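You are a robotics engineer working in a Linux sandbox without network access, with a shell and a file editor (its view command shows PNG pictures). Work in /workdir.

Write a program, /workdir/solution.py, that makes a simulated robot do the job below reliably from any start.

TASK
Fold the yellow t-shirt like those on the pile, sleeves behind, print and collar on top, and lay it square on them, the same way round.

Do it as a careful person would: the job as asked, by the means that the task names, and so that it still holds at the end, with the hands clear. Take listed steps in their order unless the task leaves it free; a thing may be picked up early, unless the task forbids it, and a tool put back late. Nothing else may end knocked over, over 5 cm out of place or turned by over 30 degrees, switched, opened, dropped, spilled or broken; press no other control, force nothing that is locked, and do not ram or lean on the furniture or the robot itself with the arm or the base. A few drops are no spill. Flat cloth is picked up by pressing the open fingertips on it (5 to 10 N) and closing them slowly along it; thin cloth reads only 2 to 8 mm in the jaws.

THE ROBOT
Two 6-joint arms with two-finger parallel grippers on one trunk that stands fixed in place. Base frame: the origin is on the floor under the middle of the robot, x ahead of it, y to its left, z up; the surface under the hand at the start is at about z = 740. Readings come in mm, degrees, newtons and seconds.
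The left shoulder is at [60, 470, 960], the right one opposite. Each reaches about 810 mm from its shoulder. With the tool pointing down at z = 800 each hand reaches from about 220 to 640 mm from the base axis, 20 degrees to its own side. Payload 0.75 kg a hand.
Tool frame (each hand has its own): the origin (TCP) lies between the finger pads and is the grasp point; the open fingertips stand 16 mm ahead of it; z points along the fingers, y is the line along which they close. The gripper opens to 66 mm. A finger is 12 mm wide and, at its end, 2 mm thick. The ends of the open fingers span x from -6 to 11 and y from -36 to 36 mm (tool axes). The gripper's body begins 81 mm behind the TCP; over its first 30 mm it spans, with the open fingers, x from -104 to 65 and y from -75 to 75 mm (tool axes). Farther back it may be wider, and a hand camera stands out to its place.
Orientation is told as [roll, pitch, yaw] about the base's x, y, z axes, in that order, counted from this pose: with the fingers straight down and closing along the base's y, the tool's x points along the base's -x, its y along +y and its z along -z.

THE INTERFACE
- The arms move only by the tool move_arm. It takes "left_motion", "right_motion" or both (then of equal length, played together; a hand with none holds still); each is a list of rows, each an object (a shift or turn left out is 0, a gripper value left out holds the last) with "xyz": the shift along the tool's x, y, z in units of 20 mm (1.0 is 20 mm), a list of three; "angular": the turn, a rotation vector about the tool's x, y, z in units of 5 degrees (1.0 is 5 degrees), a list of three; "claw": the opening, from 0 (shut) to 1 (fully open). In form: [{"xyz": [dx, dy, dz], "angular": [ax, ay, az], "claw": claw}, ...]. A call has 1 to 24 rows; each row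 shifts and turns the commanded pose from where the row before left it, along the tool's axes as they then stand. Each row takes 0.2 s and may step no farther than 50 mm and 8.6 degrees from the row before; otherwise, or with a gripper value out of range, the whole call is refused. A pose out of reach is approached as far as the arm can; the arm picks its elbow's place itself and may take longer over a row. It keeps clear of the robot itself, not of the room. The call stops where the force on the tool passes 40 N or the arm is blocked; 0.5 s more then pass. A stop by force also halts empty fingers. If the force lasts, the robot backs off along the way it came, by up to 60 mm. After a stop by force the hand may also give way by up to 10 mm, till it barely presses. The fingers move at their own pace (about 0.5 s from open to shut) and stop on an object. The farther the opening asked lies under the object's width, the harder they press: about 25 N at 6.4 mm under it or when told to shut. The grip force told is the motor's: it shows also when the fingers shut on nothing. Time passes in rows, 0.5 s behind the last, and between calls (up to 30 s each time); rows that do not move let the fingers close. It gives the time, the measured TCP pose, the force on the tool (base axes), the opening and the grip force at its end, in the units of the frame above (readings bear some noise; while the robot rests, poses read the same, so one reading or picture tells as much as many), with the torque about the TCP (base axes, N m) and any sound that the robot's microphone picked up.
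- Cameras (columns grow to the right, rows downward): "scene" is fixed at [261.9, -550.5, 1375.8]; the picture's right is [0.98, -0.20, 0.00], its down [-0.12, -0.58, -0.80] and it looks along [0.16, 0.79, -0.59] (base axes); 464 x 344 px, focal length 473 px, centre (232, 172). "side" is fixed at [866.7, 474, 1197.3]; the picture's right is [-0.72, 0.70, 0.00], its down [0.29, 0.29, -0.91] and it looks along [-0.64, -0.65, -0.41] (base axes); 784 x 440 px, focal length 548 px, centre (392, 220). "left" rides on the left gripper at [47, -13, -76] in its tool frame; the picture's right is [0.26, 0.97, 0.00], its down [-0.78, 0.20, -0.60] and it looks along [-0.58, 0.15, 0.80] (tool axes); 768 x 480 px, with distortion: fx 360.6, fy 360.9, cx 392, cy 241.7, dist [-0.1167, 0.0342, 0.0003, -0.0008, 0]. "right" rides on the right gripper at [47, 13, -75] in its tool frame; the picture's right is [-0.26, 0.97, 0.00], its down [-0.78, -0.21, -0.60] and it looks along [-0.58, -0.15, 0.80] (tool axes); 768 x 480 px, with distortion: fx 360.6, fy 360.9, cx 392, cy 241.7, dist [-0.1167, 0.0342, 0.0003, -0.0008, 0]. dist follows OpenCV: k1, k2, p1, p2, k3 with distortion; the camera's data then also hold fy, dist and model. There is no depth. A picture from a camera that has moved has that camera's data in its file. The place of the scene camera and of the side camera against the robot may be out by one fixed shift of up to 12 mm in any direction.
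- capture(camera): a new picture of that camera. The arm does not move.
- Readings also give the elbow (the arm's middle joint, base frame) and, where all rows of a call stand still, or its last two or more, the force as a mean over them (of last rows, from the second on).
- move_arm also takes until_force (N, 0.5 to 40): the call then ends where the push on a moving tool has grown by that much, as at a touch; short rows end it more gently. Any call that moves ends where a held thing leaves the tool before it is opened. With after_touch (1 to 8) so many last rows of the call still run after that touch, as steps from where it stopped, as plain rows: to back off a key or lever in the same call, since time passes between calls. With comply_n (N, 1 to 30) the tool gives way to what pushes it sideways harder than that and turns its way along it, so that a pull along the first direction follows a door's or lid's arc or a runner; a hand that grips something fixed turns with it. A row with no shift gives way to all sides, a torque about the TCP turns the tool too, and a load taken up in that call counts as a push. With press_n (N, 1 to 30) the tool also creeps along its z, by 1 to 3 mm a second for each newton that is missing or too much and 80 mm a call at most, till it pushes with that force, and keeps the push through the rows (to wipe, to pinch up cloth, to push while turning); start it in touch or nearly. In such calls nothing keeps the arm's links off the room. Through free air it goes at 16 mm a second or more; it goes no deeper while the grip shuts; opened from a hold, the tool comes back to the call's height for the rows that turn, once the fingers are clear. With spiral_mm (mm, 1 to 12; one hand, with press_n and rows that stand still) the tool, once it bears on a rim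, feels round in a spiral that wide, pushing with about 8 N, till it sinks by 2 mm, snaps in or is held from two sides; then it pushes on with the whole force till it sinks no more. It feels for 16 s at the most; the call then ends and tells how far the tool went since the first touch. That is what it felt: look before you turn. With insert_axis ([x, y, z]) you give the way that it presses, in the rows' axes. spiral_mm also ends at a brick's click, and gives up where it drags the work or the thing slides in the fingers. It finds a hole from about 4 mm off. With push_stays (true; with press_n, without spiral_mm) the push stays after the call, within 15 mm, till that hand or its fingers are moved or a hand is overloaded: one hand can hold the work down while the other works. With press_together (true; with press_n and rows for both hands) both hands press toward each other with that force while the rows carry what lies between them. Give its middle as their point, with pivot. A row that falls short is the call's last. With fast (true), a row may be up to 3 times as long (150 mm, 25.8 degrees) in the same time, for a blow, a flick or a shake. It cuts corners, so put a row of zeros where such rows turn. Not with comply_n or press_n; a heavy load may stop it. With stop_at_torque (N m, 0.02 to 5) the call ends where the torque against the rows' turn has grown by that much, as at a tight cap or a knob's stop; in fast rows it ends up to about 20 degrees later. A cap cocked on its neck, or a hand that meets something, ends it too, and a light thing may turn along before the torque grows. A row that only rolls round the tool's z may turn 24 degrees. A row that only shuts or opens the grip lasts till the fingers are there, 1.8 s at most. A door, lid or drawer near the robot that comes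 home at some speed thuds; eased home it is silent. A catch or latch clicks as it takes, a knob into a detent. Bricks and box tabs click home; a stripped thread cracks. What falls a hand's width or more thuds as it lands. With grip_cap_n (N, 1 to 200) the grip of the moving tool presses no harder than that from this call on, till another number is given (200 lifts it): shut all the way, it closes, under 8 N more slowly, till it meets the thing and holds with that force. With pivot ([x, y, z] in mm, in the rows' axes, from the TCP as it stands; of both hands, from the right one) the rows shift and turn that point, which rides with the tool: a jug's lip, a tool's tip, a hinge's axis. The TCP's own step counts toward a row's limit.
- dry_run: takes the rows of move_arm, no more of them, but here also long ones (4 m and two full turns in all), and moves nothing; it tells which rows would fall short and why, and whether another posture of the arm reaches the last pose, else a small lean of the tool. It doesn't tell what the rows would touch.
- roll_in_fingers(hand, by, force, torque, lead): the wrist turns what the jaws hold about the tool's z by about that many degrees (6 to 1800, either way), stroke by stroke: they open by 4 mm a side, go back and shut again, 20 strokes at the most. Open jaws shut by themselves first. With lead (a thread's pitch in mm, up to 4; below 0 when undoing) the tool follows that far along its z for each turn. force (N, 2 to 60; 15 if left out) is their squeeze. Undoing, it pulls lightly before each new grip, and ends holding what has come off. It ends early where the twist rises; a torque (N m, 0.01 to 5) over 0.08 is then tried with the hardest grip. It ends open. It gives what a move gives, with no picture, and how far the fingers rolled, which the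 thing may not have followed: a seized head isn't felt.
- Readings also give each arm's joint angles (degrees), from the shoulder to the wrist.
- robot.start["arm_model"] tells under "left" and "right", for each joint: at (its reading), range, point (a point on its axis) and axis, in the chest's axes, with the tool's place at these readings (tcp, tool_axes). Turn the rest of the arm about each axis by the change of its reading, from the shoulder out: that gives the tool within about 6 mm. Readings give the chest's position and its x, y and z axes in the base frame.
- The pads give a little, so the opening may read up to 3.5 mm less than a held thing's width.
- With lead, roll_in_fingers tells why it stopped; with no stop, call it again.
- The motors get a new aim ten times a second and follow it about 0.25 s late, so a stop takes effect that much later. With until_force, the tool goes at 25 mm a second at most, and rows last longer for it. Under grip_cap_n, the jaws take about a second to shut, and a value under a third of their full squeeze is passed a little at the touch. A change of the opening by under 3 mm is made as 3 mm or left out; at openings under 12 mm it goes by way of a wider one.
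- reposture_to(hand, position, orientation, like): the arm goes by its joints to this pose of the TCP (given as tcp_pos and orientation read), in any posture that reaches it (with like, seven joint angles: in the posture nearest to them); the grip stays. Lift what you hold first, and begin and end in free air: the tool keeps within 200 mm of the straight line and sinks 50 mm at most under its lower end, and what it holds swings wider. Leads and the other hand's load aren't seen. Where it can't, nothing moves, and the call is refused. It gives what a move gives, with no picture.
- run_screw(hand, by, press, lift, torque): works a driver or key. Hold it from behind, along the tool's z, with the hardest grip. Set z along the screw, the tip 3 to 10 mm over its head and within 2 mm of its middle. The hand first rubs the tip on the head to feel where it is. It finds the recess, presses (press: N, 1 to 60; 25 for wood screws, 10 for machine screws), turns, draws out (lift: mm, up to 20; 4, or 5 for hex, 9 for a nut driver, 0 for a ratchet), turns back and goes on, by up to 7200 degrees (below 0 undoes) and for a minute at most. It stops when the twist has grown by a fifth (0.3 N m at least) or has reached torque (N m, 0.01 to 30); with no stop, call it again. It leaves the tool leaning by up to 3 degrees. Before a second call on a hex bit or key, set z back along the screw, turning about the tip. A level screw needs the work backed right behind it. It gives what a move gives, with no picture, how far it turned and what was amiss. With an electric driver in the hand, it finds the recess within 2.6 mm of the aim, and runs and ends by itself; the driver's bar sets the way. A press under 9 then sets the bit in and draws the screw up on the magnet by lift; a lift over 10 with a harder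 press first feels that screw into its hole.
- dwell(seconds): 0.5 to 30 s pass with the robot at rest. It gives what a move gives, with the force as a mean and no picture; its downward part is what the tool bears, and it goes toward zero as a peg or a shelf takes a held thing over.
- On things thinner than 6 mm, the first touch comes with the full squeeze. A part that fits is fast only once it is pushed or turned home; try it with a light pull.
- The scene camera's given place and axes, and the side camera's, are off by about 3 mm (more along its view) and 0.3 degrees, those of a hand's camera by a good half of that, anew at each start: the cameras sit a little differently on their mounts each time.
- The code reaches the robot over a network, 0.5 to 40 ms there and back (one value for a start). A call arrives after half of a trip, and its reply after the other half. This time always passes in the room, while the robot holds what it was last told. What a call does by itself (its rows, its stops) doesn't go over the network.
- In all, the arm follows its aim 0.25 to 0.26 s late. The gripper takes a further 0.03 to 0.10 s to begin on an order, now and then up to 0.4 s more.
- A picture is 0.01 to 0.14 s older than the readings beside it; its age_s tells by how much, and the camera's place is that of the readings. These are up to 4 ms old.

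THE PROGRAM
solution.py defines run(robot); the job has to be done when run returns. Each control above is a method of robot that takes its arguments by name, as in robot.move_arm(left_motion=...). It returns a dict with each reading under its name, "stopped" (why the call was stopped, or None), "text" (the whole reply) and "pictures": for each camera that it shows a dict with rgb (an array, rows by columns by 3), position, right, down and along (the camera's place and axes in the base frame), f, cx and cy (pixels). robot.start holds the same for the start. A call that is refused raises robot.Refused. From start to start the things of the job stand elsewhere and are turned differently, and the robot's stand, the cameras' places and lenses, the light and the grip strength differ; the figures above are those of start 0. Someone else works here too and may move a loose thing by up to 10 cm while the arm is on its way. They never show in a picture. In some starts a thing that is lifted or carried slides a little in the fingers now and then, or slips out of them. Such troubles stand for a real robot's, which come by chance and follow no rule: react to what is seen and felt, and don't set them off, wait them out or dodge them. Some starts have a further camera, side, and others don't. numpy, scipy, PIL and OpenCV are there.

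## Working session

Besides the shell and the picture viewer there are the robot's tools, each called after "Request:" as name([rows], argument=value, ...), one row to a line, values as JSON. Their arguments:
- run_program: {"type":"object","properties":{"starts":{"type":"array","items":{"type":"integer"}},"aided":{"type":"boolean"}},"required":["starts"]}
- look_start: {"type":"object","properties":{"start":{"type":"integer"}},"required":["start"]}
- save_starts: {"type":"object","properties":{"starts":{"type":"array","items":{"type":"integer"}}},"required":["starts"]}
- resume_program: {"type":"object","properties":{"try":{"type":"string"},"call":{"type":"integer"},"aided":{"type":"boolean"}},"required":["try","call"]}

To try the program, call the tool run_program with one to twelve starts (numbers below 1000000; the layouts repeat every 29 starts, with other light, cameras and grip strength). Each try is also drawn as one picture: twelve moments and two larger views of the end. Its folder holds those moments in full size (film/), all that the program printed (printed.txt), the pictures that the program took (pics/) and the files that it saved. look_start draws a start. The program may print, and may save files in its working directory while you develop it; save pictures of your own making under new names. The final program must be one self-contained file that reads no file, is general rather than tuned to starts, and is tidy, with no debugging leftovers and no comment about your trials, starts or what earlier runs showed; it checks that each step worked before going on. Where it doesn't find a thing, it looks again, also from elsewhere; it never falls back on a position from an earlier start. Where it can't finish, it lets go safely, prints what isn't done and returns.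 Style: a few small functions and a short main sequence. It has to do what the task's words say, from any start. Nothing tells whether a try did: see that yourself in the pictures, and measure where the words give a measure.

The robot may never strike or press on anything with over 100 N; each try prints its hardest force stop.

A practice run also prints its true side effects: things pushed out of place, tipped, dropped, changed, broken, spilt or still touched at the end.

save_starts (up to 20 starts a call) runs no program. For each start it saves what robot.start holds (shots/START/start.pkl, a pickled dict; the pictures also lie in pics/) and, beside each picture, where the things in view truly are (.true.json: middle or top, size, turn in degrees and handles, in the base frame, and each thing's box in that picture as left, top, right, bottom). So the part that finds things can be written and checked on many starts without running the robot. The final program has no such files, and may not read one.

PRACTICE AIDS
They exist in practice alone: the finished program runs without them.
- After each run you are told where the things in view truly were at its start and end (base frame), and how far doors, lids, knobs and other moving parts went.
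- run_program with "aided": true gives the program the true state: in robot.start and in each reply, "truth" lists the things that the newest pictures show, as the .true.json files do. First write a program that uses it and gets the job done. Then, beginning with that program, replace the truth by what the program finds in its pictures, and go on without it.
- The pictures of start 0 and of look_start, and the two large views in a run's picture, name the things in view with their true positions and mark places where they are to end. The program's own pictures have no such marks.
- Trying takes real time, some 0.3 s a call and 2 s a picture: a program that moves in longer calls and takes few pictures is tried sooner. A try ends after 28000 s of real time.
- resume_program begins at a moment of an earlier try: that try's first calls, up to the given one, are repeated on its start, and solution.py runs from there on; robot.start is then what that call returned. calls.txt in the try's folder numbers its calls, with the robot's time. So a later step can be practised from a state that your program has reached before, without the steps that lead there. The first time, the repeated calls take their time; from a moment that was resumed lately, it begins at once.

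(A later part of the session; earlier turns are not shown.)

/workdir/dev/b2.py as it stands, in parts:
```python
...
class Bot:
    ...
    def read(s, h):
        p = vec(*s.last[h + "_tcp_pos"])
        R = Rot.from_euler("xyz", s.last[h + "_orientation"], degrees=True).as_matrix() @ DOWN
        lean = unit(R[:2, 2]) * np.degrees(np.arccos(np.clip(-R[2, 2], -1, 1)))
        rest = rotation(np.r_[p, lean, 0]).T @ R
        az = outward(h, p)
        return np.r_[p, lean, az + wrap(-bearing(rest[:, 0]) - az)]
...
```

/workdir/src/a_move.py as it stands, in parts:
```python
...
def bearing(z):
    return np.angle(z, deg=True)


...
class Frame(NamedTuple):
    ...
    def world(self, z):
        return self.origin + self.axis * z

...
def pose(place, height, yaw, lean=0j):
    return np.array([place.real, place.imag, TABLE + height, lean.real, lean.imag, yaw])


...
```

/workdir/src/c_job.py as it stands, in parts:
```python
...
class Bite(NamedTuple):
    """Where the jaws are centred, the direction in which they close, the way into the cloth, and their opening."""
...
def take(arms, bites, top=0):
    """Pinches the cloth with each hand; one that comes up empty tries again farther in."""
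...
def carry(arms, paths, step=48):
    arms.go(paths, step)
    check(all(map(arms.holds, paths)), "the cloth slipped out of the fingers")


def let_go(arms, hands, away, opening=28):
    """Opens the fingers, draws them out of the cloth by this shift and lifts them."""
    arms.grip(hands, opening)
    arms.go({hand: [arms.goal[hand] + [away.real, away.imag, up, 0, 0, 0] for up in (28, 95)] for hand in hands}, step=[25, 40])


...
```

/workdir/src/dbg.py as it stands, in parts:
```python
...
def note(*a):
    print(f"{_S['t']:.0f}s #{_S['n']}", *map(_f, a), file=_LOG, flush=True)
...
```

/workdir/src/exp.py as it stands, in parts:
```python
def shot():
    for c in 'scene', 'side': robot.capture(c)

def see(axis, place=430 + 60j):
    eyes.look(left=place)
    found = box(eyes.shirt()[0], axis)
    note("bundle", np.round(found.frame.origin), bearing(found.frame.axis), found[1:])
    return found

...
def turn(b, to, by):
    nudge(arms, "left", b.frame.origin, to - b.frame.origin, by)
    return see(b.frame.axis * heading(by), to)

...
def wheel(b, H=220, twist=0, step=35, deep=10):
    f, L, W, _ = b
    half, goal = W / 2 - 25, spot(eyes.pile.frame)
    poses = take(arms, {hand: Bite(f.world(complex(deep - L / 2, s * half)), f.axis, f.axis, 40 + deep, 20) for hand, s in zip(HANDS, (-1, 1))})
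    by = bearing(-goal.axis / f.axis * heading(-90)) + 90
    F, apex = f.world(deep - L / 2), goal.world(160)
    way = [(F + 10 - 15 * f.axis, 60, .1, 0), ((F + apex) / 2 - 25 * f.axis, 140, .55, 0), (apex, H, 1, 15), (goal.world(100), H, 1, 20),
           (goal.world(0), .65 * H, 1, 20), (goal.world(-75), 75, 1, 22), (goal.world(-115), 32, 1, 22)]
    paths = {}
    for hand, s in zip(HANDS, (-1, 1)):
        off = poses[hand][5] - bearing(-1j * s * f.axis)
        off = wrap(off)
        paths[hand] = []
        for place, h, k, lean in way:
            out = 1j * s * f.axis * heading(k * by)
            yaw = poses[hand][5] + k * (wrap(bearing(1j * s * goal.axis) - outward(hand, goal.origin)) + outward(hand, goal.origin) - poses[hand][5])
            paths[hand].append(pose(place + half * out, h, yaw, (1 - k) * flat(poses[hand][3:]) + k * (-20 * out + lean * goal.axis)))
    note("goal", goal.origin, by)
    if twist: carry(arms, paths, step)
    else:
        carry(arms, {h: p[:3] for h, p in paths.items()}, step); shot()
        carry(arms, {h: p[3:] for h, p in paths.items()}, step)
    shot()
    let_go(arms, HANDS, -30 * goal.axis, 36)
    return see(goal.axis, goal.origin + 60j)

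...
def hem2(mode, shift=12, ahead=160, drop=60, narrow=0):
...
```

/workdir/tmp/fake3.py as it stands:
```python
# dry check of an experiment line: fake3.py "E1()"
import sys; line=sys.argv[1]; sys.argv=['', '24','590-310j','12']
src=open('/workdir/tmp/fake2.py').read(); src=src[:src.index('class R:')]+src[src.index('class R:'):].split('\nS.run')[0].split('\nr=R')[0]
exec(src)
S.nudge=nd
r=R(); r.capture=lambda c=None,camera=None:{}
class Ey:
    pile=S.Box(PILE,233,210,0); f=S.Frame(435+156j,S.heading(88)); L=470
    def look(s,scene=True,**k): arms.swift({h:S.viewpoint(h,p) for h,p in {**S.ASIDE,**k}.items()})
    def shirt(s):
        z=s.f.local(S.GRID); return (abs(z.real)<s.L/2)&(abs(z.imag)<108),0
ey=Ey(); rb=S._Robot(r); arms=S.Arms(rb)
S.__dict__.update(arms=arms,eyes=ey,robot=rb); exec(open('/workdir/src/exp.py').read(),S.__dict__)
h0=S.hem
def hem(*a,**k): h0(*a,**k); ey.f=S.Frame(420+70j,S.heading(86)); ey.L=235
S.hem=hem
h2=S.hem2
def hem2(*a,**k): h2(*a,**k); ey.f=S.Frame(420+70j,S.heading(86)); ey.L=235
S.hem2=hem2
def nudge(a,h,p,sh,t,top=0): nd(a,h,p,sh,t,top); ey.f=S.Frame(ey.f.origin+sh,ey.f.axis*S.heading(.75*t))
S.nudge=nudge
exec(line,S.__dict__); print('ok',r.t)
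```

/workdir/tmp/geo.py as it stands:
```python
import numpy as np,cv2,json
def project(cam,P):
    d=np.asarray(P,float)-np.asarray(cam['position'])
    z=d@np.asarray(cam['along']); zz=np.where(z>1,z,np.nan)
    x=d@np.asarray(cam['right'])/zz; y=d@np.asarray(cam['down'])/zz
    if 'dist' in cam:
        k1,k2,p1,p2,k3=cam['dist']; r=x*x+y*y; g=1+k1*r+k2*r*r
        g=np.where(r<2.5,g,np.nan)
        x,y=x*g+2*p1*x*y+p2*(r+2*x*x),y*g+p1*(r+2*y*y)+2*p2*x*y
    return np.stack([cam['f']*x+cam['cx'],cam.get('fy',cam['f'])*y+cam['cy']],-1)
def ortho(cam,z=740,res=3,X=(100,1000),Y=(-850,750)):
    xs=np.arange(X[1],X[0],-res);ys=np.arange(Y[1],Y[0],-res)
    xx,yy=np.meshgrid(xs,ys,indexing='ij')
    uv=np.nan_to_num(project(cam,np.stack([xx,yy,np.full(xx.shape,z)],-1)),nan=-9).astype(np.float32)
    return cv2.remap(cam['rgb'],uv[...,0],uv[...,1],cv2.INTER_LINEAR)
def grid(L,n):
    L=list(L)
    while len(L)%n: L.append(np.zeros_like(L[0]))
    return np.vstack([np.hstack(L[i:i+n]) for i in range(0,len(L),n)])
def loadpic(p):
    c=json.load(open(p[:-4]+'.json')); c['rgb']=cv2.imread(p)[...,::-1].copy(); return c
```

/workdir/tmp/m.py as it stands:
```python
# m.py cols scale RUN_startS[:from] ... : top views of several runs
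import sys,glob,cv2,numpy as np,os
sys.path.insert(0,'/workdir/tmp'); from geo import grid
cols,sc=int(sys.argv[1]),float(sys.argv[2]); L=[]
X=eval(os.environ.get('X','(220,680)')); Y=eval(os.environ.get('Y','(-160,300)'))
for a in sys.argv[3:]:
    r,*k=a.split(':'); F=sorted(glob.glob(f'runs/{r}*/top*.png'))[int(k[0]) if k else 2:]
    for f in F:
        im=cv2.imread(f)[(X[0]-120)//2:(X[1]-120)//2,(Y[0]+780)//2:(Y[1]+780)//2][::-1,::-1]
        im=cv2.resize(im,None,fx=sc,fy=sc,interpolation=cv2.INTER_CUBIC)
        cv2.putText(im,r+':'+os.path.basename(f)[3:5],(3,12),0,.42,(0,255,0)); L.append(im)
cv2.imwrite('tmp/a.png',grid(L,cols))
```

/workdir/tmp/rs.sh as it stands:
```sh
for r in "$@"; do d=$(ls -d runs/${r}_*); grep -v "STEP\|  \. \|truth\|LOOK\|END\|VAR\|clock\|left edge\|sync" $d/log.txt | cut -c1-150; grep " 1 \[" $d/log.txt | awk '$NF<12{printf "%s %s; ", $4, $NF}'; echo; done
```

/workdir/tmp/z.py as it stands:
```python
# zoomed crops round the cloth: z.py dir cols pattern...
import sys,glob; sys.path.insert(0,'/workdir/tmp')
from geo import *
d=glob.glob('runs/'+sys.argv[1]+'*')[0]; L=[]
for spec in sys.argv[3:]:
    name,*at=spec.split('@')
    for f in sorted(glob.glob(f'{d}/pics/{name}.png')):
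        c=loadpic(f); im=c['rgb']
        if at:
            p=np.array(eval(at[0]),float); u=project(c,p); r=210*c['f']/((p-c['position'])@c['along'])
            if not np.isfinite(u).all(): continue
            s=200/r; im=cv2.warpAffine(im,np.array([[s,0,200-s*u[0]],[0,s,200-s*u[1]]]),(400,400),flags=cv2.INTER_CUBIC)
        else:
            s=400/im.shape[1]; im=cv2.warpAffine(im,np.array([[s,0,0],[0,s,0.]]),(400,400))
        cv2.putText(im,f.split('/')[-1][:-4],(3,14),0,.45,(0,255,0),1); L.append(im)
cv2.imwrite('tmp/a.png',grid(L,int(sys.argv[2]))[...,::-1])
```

View /workdir/tmp/a.png

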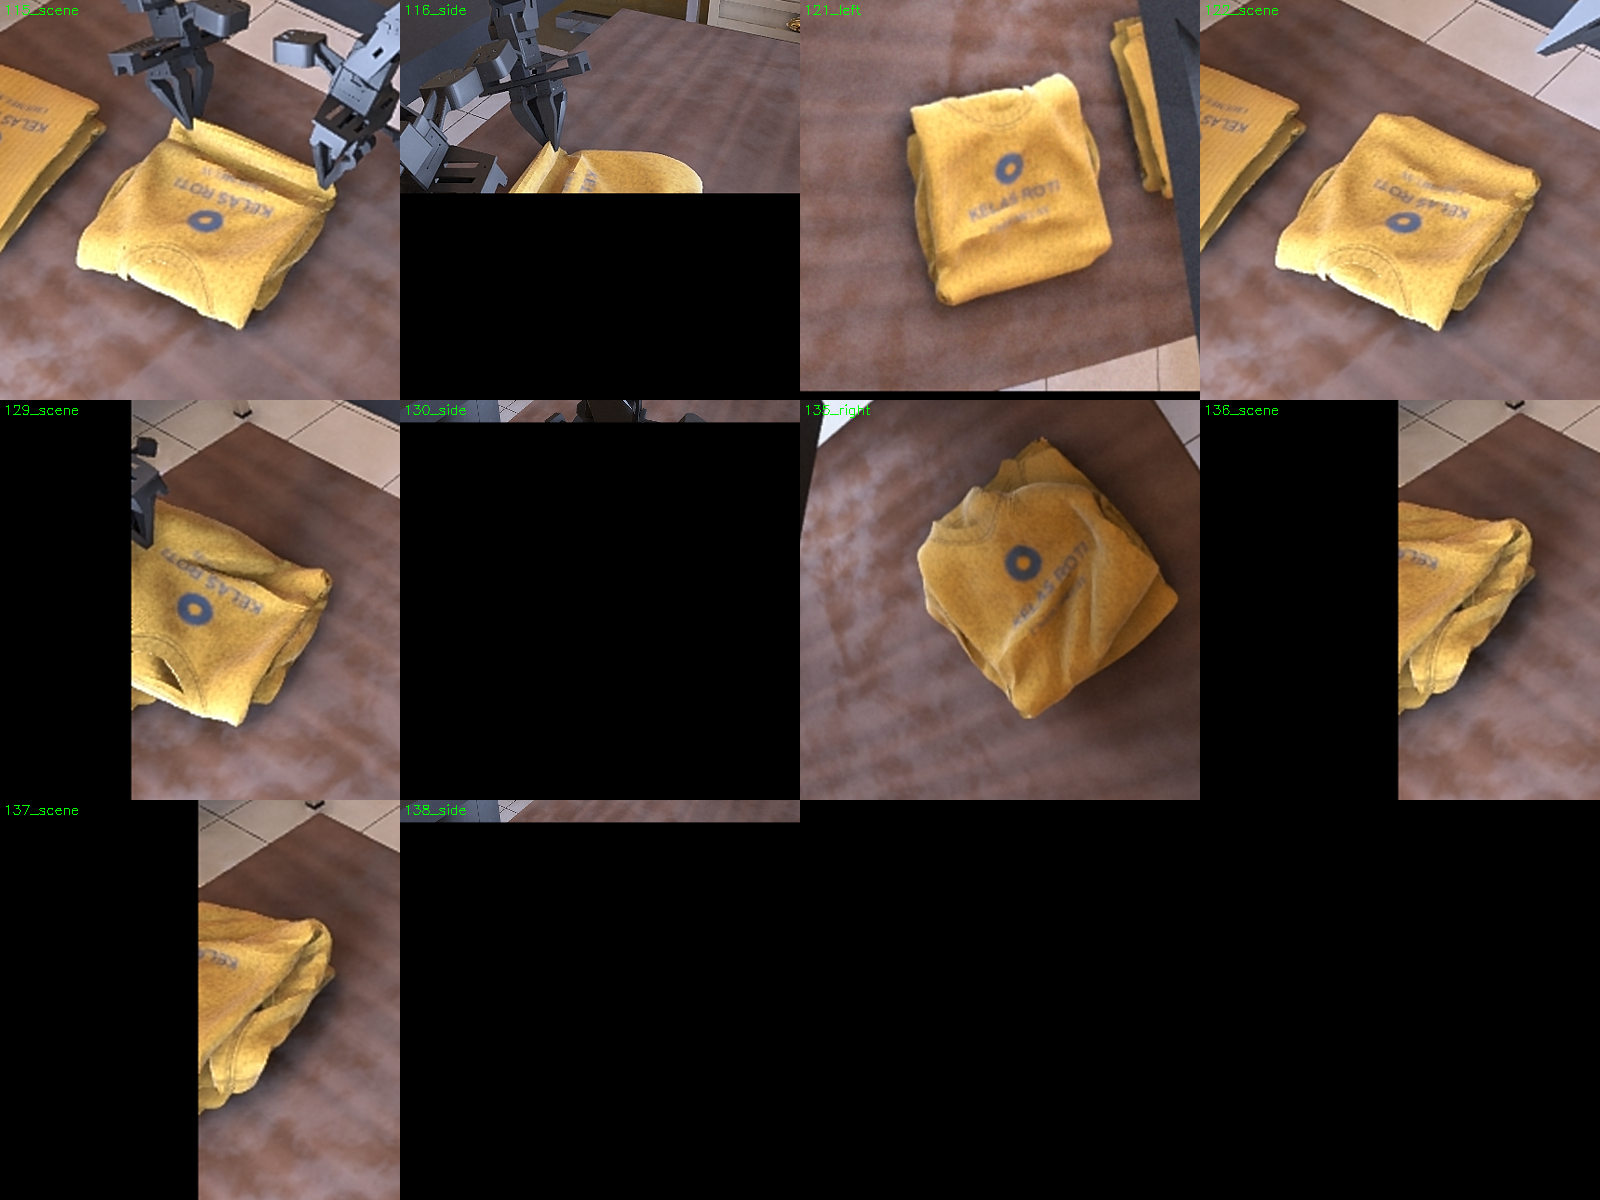

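```bash
cd /workdir; python3 - <<'E'
s=open('/workdir/src/exp.py').read()
s=s.replace("F, apex = f.world(deep - L / 2), goal.world(160)","F, apex = f.world(deep - L / 2), goal.world(180)")
s=s.replace("(goal.world(100), H, 1, 20),\n           (goal.world(0), .65 * H, 1, 20), (goal.world(-75), 75, 1, 22), (goal.world(-115), 32, 1, 22)]","(goal.world(95), H, 1, 20),\n           (goal.world(10), .7 * H, 1, 20), (goal.world(-70), 70, 1, 22), (goal.world(-112), 32, 1, 22)]")
s+='''
def climb2(shirt, way, deep=18, opening=60, u=0, stop=3):
    pile, across = eyes.pile.frame, 1j * shirt.frame.axis
    at = shirt.frame.world(complex(u, deep - shirt.width / 2))
    yaw = take(arms, {"right": Bite(at, across, across, opening)})["right"][5] + bearing(pile.axis / shirt.frame.axis)
    end, back = pile.world(complex(u, deep - 4 - shirt.width / 2)), 1j * pile.axis
    note("from", np.round((at - end) / back))
    path = [pose(end + before * back, height, yaw, lean * back) for before, height, lean in way]
    carry(arms, {"right": path[:stop]}, 30); shot()
    carry(arms, {"right": path[stop:]}, 30)
    let_go(arms, ["right"], -30 * back, 36)
    eyes.look(right=eyes.pile.frame.origin); shot()

LOW = (245, 60, 0), (220, 115, 0), (165, 120, 0), (140, 80, 15), (0, 72, 25)
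LATE = (255, 90, 0), (215, 150, 0), (130, 175, 0), (45, 165, 0), (12, 120, 10), (0, 75, 20)

def E7(way, H=232, **k):
    hem2("across", **k); b = wheel(turn(see(1j), 410 + 20j, 100), H, 0, 35, 12); climb2(b, way, stop=4)
'''
open('/workdir/src/exp.py','w').write(s)
E
python3 tmp/fake3.py "E7(LOW,shift=14,narrow=4)" 2>&1 | tail -3; printf "E7(LOW,shift=14,narrow=4) # 027_start19\n" > tmp/queue.txt
```

```text
ok 57.699999999999996
```

Request:
resume_program(try="027_start19", call=59, aided=true)

```text
start 19: the program ran to its end; ended at 177 s after 59 calls; force stops 0; side effects: none; picture: runs/044_start19/film.png
truly, at the start (base frame, mm): yellow t-shirt middle [471.0, 334.0, 777.0], its own corners (two of the hem, then the upper outer ends) [[444.0, 373.0, 741.0], [482.0, 339.0, 742.0], [451.0, 230.0, 741.0], [449.0, 298.0, 741.0]], the middle of its top edge [465.0, 301.0, 801.0], 16% lying open; folded yellow t-shirt middle [583.0, -320.0, 771.0], turned -78.0 degrees; folded yellow t-shirt middle [594.0, -307.0, 750.0], turned -81.0 degrees
truly, at the end (base frame, mm): yellow t-shirt middle [577.0, -298.0, 789.0], its own corners (two of the hem, then the upper outer ends) [[627.0, -109.0, 742.0], [671.0, -336.0, 793.0], [613.0, -285.0, 800.0], [609.0, -246.0, 794.0]], the middle of its top edge [701.0, -297.0, 782.0], 33% lying open
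```

```bash
cd /workdir; sh tmp/rs.sh 044; grep -h truth runs/044*/log.txt | sed 's/.*top_z/top_z/' | cut -c1-200 | tail -4; X='(220,760)' Y='(-480,280)' python3 tmp/m.py 4 1.25 044; cp tmp/a.png tmp/b.png;  python3 tmp/z.py 044_start19 5 '11[3-9]_scene@520,-40,790' '12[0-6]_*@500,-40,790' '13*_[sr][ci][eg]*@590,-250,790' '14*_[sr][ci][eg]*@590,-290,790'; python3 -c "
import cv2,numpy as np
a,b=cv2.imread('tmp/a.png'),cv2.imread('tmp/b.png'); w=max(a.shape[1],b.shape[1]); cv2.imwrite('tmp/a.png',np.vstack([np.pad(x,((0,0),(0,w-x.shape[1]),(0,0))) for x in (b,a)]))"
```

```text
0s #2 EXP E7(LOW,shift=14,narrow=4) # 027_start19
110s #9 strip (434+156j) 88.5 (471.2 215.9 6.3)
129s #21 bundle (410+71j) 87.1 (246.6 222.5 7.7)
141s #29 bundle (407+36j) 160.9 (242.8 228.4 12.5)
149s #33 goal (503.2076648719482-36.384864326279384j) 29.1
160s #44 bundle (501-45j) 11.7 (244.2 250.5 9.4)
167s #48 from (288+24j)
left 4.0; right 5.6; left 2.6; right 3.0; right 5.3; 
top_z': 806.0, 'own_corners': [[477.0, 101.0, 798.0], [378.0, 120.0, 772.0], [455.0, 95.0, 746.0], [438.0, 103.0, 756.0]], 'lies_open': 0.29, 'neck': [431.0, 187.0, 742.0]} [583.0, -320.0, 771.0]
top_z': 799.0, 'own_corners': [[399.0, 105.0, 796.0], [349.0, 37.0, 753.0], [404.0, 88.0, 746.0], [389.0, 75.0, 756.0]], 'lies_open': 0.29, 'neck': [313.0, 106.0, 742.0]} None
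top_z': 777.0, 'own_corners': [[590.0, 64.0, 745.0], [604.0, -73.0, 755.0], [535.0, -2.0, 762.0], [542.0, -12.0, 753.0]], 'lies_open': 0.3, 'neck': [619.0, -10.0, 746.0]} [583.0, -320.0, 771.0]
top_z': 821.0, 'own_corners': [[627.0, -109.0, 742.0], [671.0, -336.0, 793.0], [613.0, -285.0, 800.0], [609.0, -246.0, 794.0]], 'lies_open': 0.33, 'neck': [701.0, -297.0, 782.0]} [583.0, -320.0, 771.0
```

View /workdir/tmp/a.png

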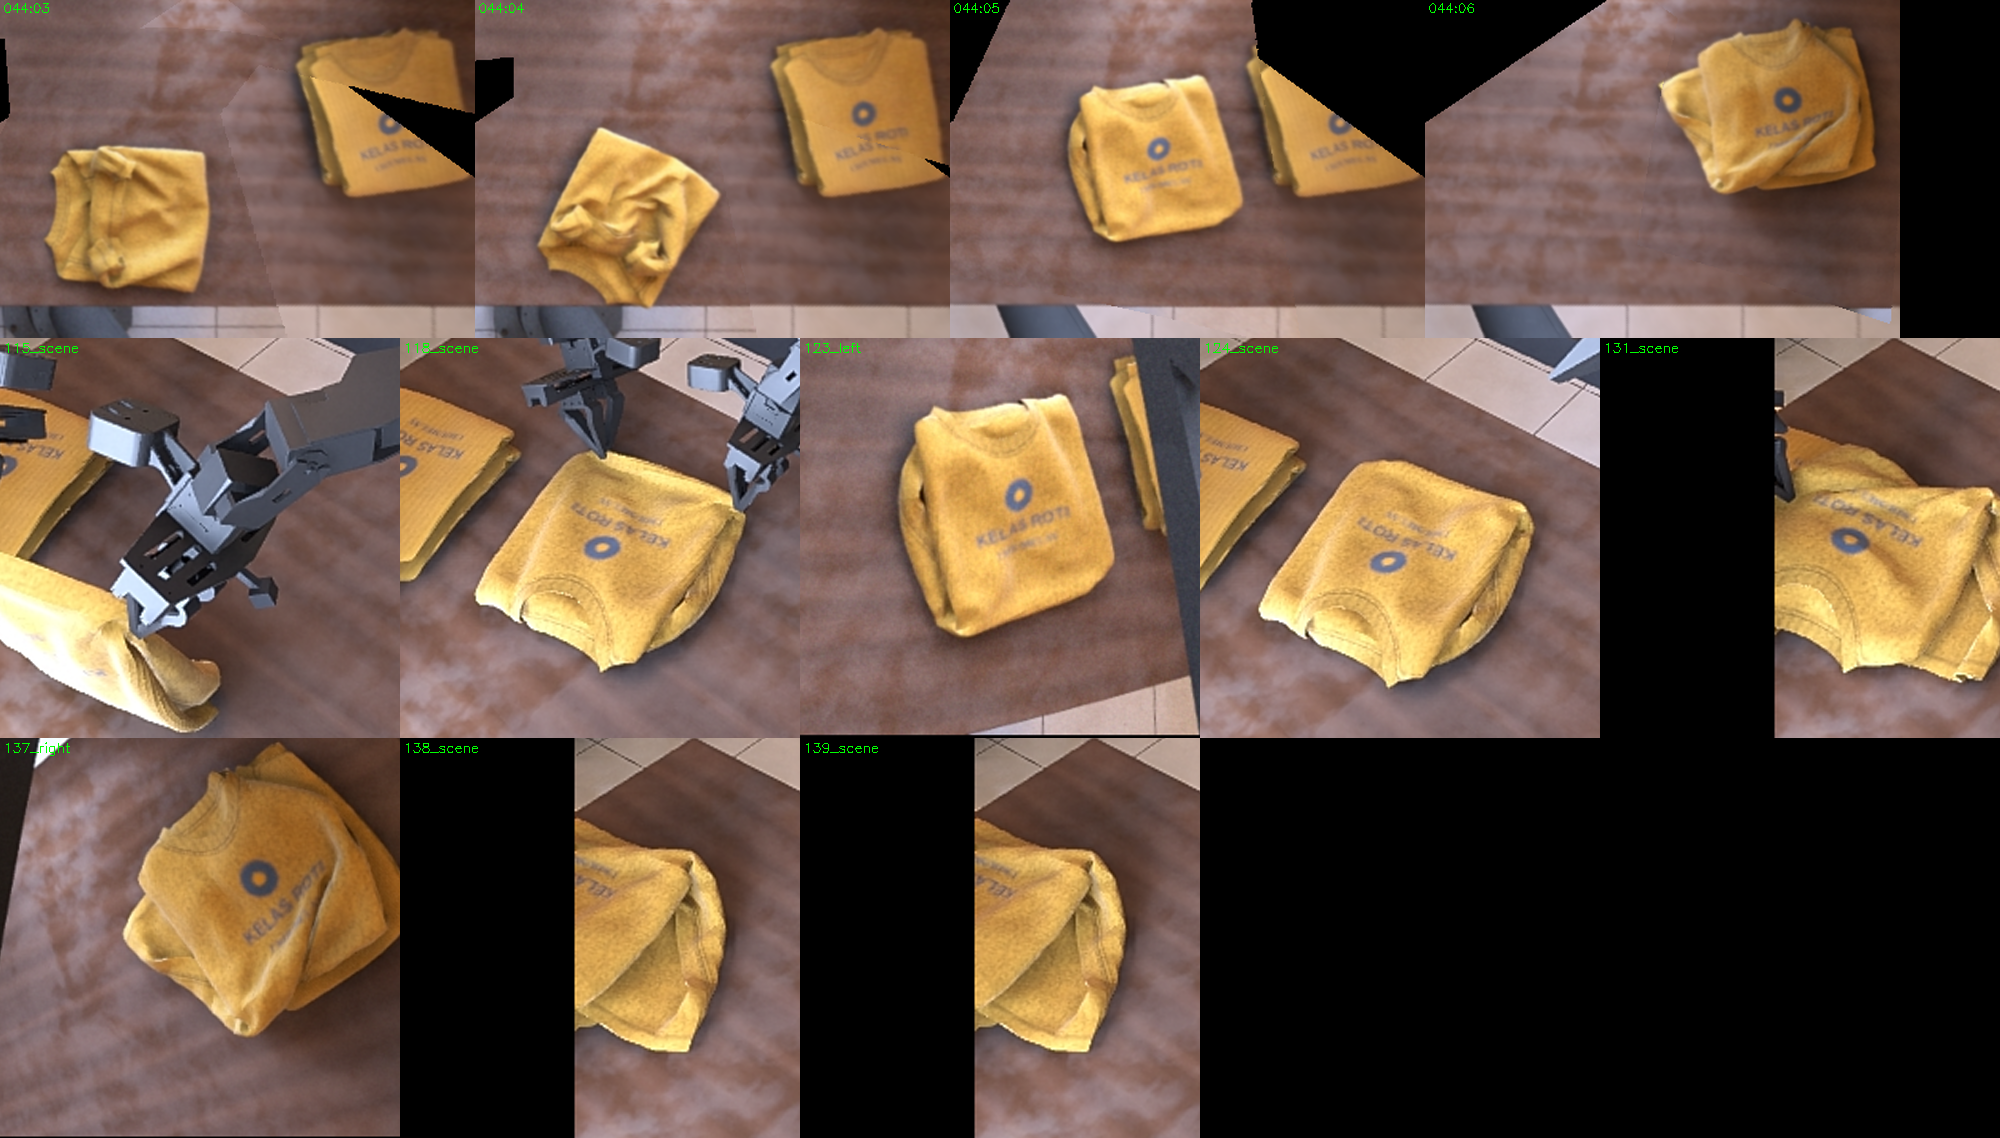

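```bash
cd /workdir; wc -l src/*.py; cat src/a_move.py
```

```text
  209 src/a_move.py
  287 src/b_see.py
  377 src/c_job.py
   94 src/dbg.py
  163 src/exp.py
 1130 total
"""Folds the t-shirt like those on the pile and lays it on them.

Places on the table are complex numbers x + iy (mm), angles are degrees, heights count from the table's top.
A pose is [x, y, z, lean towards x, lean towards y, yaw]; the fingers close across the yaw.
"""
from contextlib import suppress
from typing import NamedTuple

import cv2
import numpy as np
from scipy import ndimage
from scipy.optimize import least_squares
from scipy.spatial.transform import Rotation

TABLE = 740.0
LENGTH, WIDTH, PILE_HEIGHT = 244, 215, 41
HANDS = ("left", "right")
SHOULDER = {"left": np.array([60., 470, 960]), "right": np.array([60., -470, 960])}
DOWN = np.diag([-1., 1, -1])


class Setback(Exception):
    """A step did not work."""


def check(condition, complaint):
    if not condition:
        raise Setback(complaint)


def heading(angle):
    return np.exp(1j * np.radians(angle))


def bearing(z):
    return np.angle(z, deg=True)


def unit(z):
    return z / (abs(z) + 1e-9)


def wrap(angle, period=360):
    return (angle + period / 2) % period - period / 2


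def flat(points):
    return points[..., 0] + 1j * points[..., 1]


class Frame(NamedTuple):
    """A place and a direction on the table."""
    origin: complex
    axis: complex

    def world(self, z):
        return self.origin + self.axis * z

    def local(self, z):
        return (z - self.origin) / self.axis


# ---------------------------------------------------------------- moving

def pose(place, height, yaw, lean=0j):
    return np.array([place.real, place.imag, TABLE + height, lean.real, lean.imag, yaw])


def raised(p, by):
    return p + [0, 0, by, 0, 0, 0]


def rotation(p):
    lean = Rotation.from_rotvec([p[4], -p[3], 0], degrees=True)
    return (lean * Rotation.from_euler("z", p[5], degrees=True)).as_matrix() @ DOWN


def outward(hand, place):
    return bearing(place - flat(SHOULDER[hand]))


def slack(hand, position, leans):
    """How far inside the arm's range the tool is at this position, for each of these leans."""
    leans = np.radians(np.atleast_2d(leans))
    tilt = np.linalg.norm(leans, axis=1)
    tool = np.c_[leans * np.sinc(tilt / np.pi)[:, None], -np.cos(tilt)]
    wrist = position - 200 * tool - SHOULDER[hand]
    radius, span = abs(flat(wrist)), np.linalg.norm(wrist, axis=1)
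    slope, bend = np.arctan2(radius, wrist[:, 2]), np.arccos(np.minimum(span / 606, 1))
    along = (tool[:, 2] + 1j * (flat(tool) / unit(flat(wrist))).real) * np.exp(-1j * (slope + bend))
    pitch = np.degrees(np.arccos(np.clip(along.real, -1, 1)))
    return np.min([595 - span, 2 * (78.8 - np.degrees(slope - bend)), 2 * (120 - pitch), 100 * along.imag - 12], axis=0)


def reachable(hand, p):
    """The pose, leaning more or less far away from the shoulder and drawn back towards it as the arm needs."""
    out = heading(outward(hand, flat(p)))
    way = np.array([out.real, out.imag])
    leans = np.linspace([p[3:5]] * 2, np.outer((110, -10), way), 220).reshape(-1, 2)
    for back in range(0, 100, 3):
        position = p[:3] - back * np.r_[way, 0]
        room = np.minimum(slack(hand, position, leans), 0)
        if room.max() == 0:
            break
    return np.r_[position, leans[room.argmax()], p[5]]


def touching(hand, place, yaw, tilt=0, top=0):
    """The pose with both fingertips on a surface round this place, tilted as far as the arm needs."""
    for lean in sorted(range(47), key=lambda lean: abs(lean - tilt)):
        p = pose(place, top, yaw, lean * heading(yaw))
        axes = rotation(p)
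        p[:2] -= (axes @ [5, 0, 16])[:2]
        p[2] -= min((axes @ [x, 0, 16])[2] for x in (-6, 11))
        if slack(hand, p[:3], p[3:5])[0] >= 0:
            break
    return p


def closing(hand, place, along, tilt=0, top=0):
    """The touching pose that closes as nearly along this direction as the arm can."""
    out = outward(hand, place)
    bias = -25 if hand == "left" else 25
    off = wrap(bearing(along) + 90 - out - bias, 180) + bias
    for cut in range(0, 120, 5):
        p = touching(hand, place, out + np.sign(off) * max(abs(off) - cut, 0), tilt, top)
        if slack(hand, p[:3], p[3:5])[0] >= 0:
            return p
    raise Setback(f"the {hand} hand does not reach the cloth")


def viewpoint(hand, place):
    """A pose whose camera sees this place from above, between the open fingers."""
    side = 1 if hand == "left" else -1
    at = complex(np.clip(place.real + 90, 480, 600), np.clip(place.imag + 215 * side, -690, 690))
    out = outward(hand, at)
    return pose(at, 530, out - 160 * side, 36 * heading(out))


class Arms:
    """Moves the hands along lists of poses."""

    def __init__(self, robot):
        self.robot, self.reply = robot, robot.start
        self.goal = {hand: self.measured(hand) for hand in HANDS}
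        self.sent = dict(self.goal)

    def measured(self, hand):
        position = np.array(self.reply[hand + "_tcp_pos"], float)
        axes = Rotation.from_euler("xyz", self.reply[hand + "_orientation"], degrees=True).as_matrix() @ DOWN
        lean = unit(flat(axes[:, 2])) * np.degrees(np.arccos(np.clip(-axes[2, 2], -1, 1)))
        p = np.r_[position, lean.real, lean.imag, 0]
        out = outward(hand, flat(p))
        p[5] = out + wrap(-bearing(flat((rotation(p).T @ axes)[:, 0])) - out)
        return p

    def rows(self, legs, step, turn):
        """Equally many rows for each hand, from the first pose of its leg to the second."""
        paths = {hand: np.array([self.sent[hand], *(reachable(hand, p) for p in np.linspace(*leg, 13)[1:])])
                 for hand, leg in legs.items()}
        cost = np.zeros(12)
        for path in paths.values():
            turns = Rotation.from_matrix([rotation(p).T @ rotation(q) for p, q in zip(path, path[1:])])
            shifts = np.linalg.norm(np.diff(path[:, :3], axis=0), axis=1)
            cost = np.max([cost, shifts / step, np.degrees(turns.magnitude()) / turn], axis=0)
        time = np.r_[0, np.cumsum(cost + 1e-6)]
        ticks = np.linspace(0, time[-1], int(time[-1]) + 2)
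        rows = {}
        for hand, path in paths.items():
            self.goal[hand], self.sent[hand] = legs[hand][1], path[-1]
            path = np.array([np.interp(ticks, time, column) for column in path.T]).T
            rows[hand] = [{"xyz": list(rotation(p).T @ (q - p)[:3] / 20),
                           "angular": list(Rotation.from_matrix(rotation(p).T @ rotation(q)).as_rotvec(True) / 5)}
                          for p, q in zip(path, path[1:])]
        return rows

    def call(self, rows, **options):
        """Plays the rows; tells whether the arms could follow them all."""
        self.reply = self.robot.move_arm(**{hand + "_motion": rows[hand] for hand in rows}, **options)
        short = self.reply["stopped"] or "out of reach" in self.reply["text"]
        for hand in rows if short else ():
            self.goal[hand] = self.sent[hand] = self.measured(hand)
        check(not self.reply["stopped"], self.reply["stopped"])
        return not short

    def go(self, paths, step=48, turn=8, opening=None, retries=2, **options):
        """paths gives each moving hand a pose or a list of poses; step may be a list, one for each leg."""
        paths = {hand: np.atleast_2d(path) for hand, path in paths.items()}
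        rows = {hand: [] for hand in paths}
        for i, size in enumerate(np.broadcast_to(step, max(map(len, paths.values())))):
            legs = {hand: (self.goal[hand], path[min(i, len(path) - 1)]) for hand, path in paths.items()}
            for hand, leg in self.rows(legs, size, turn).items():
                rows[hand] += leg if opening is None else [dict(row, claw=opening[hand] / 66) for row in leg]
        for i in range(0, max(map(len, rows.values())), 24):
            if not self.call({hand: rows[hand][i:i + 24] for hand in rows}, **options):
                if max(np.linalg.norm((path[-1] - self.goal[hand])[:3]) for hand, path in paths.items()) > 30:
                    check(retries, "a pose is out of reach")
                    self.go({hand: path[-1] for hand, path in paths.items()}, np.max(step), turn, opening, retries - 1, **options)
                return

    def swift(self, paths, opening=None):
        self.go(paths, step=90, turn=22, opening=opening or dict.fromkeys(paths, 66), fast=True)

    def grip(self, hands, opening, **options):
        self.call({hand: [{"claw": opening / 66}] for hand in hands}, **options)

    def holds(self, hand):
        return self.reply[hand + "_gripper_width"] > 1 and self.reply[hand + "_gripper_force"] > 5
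```

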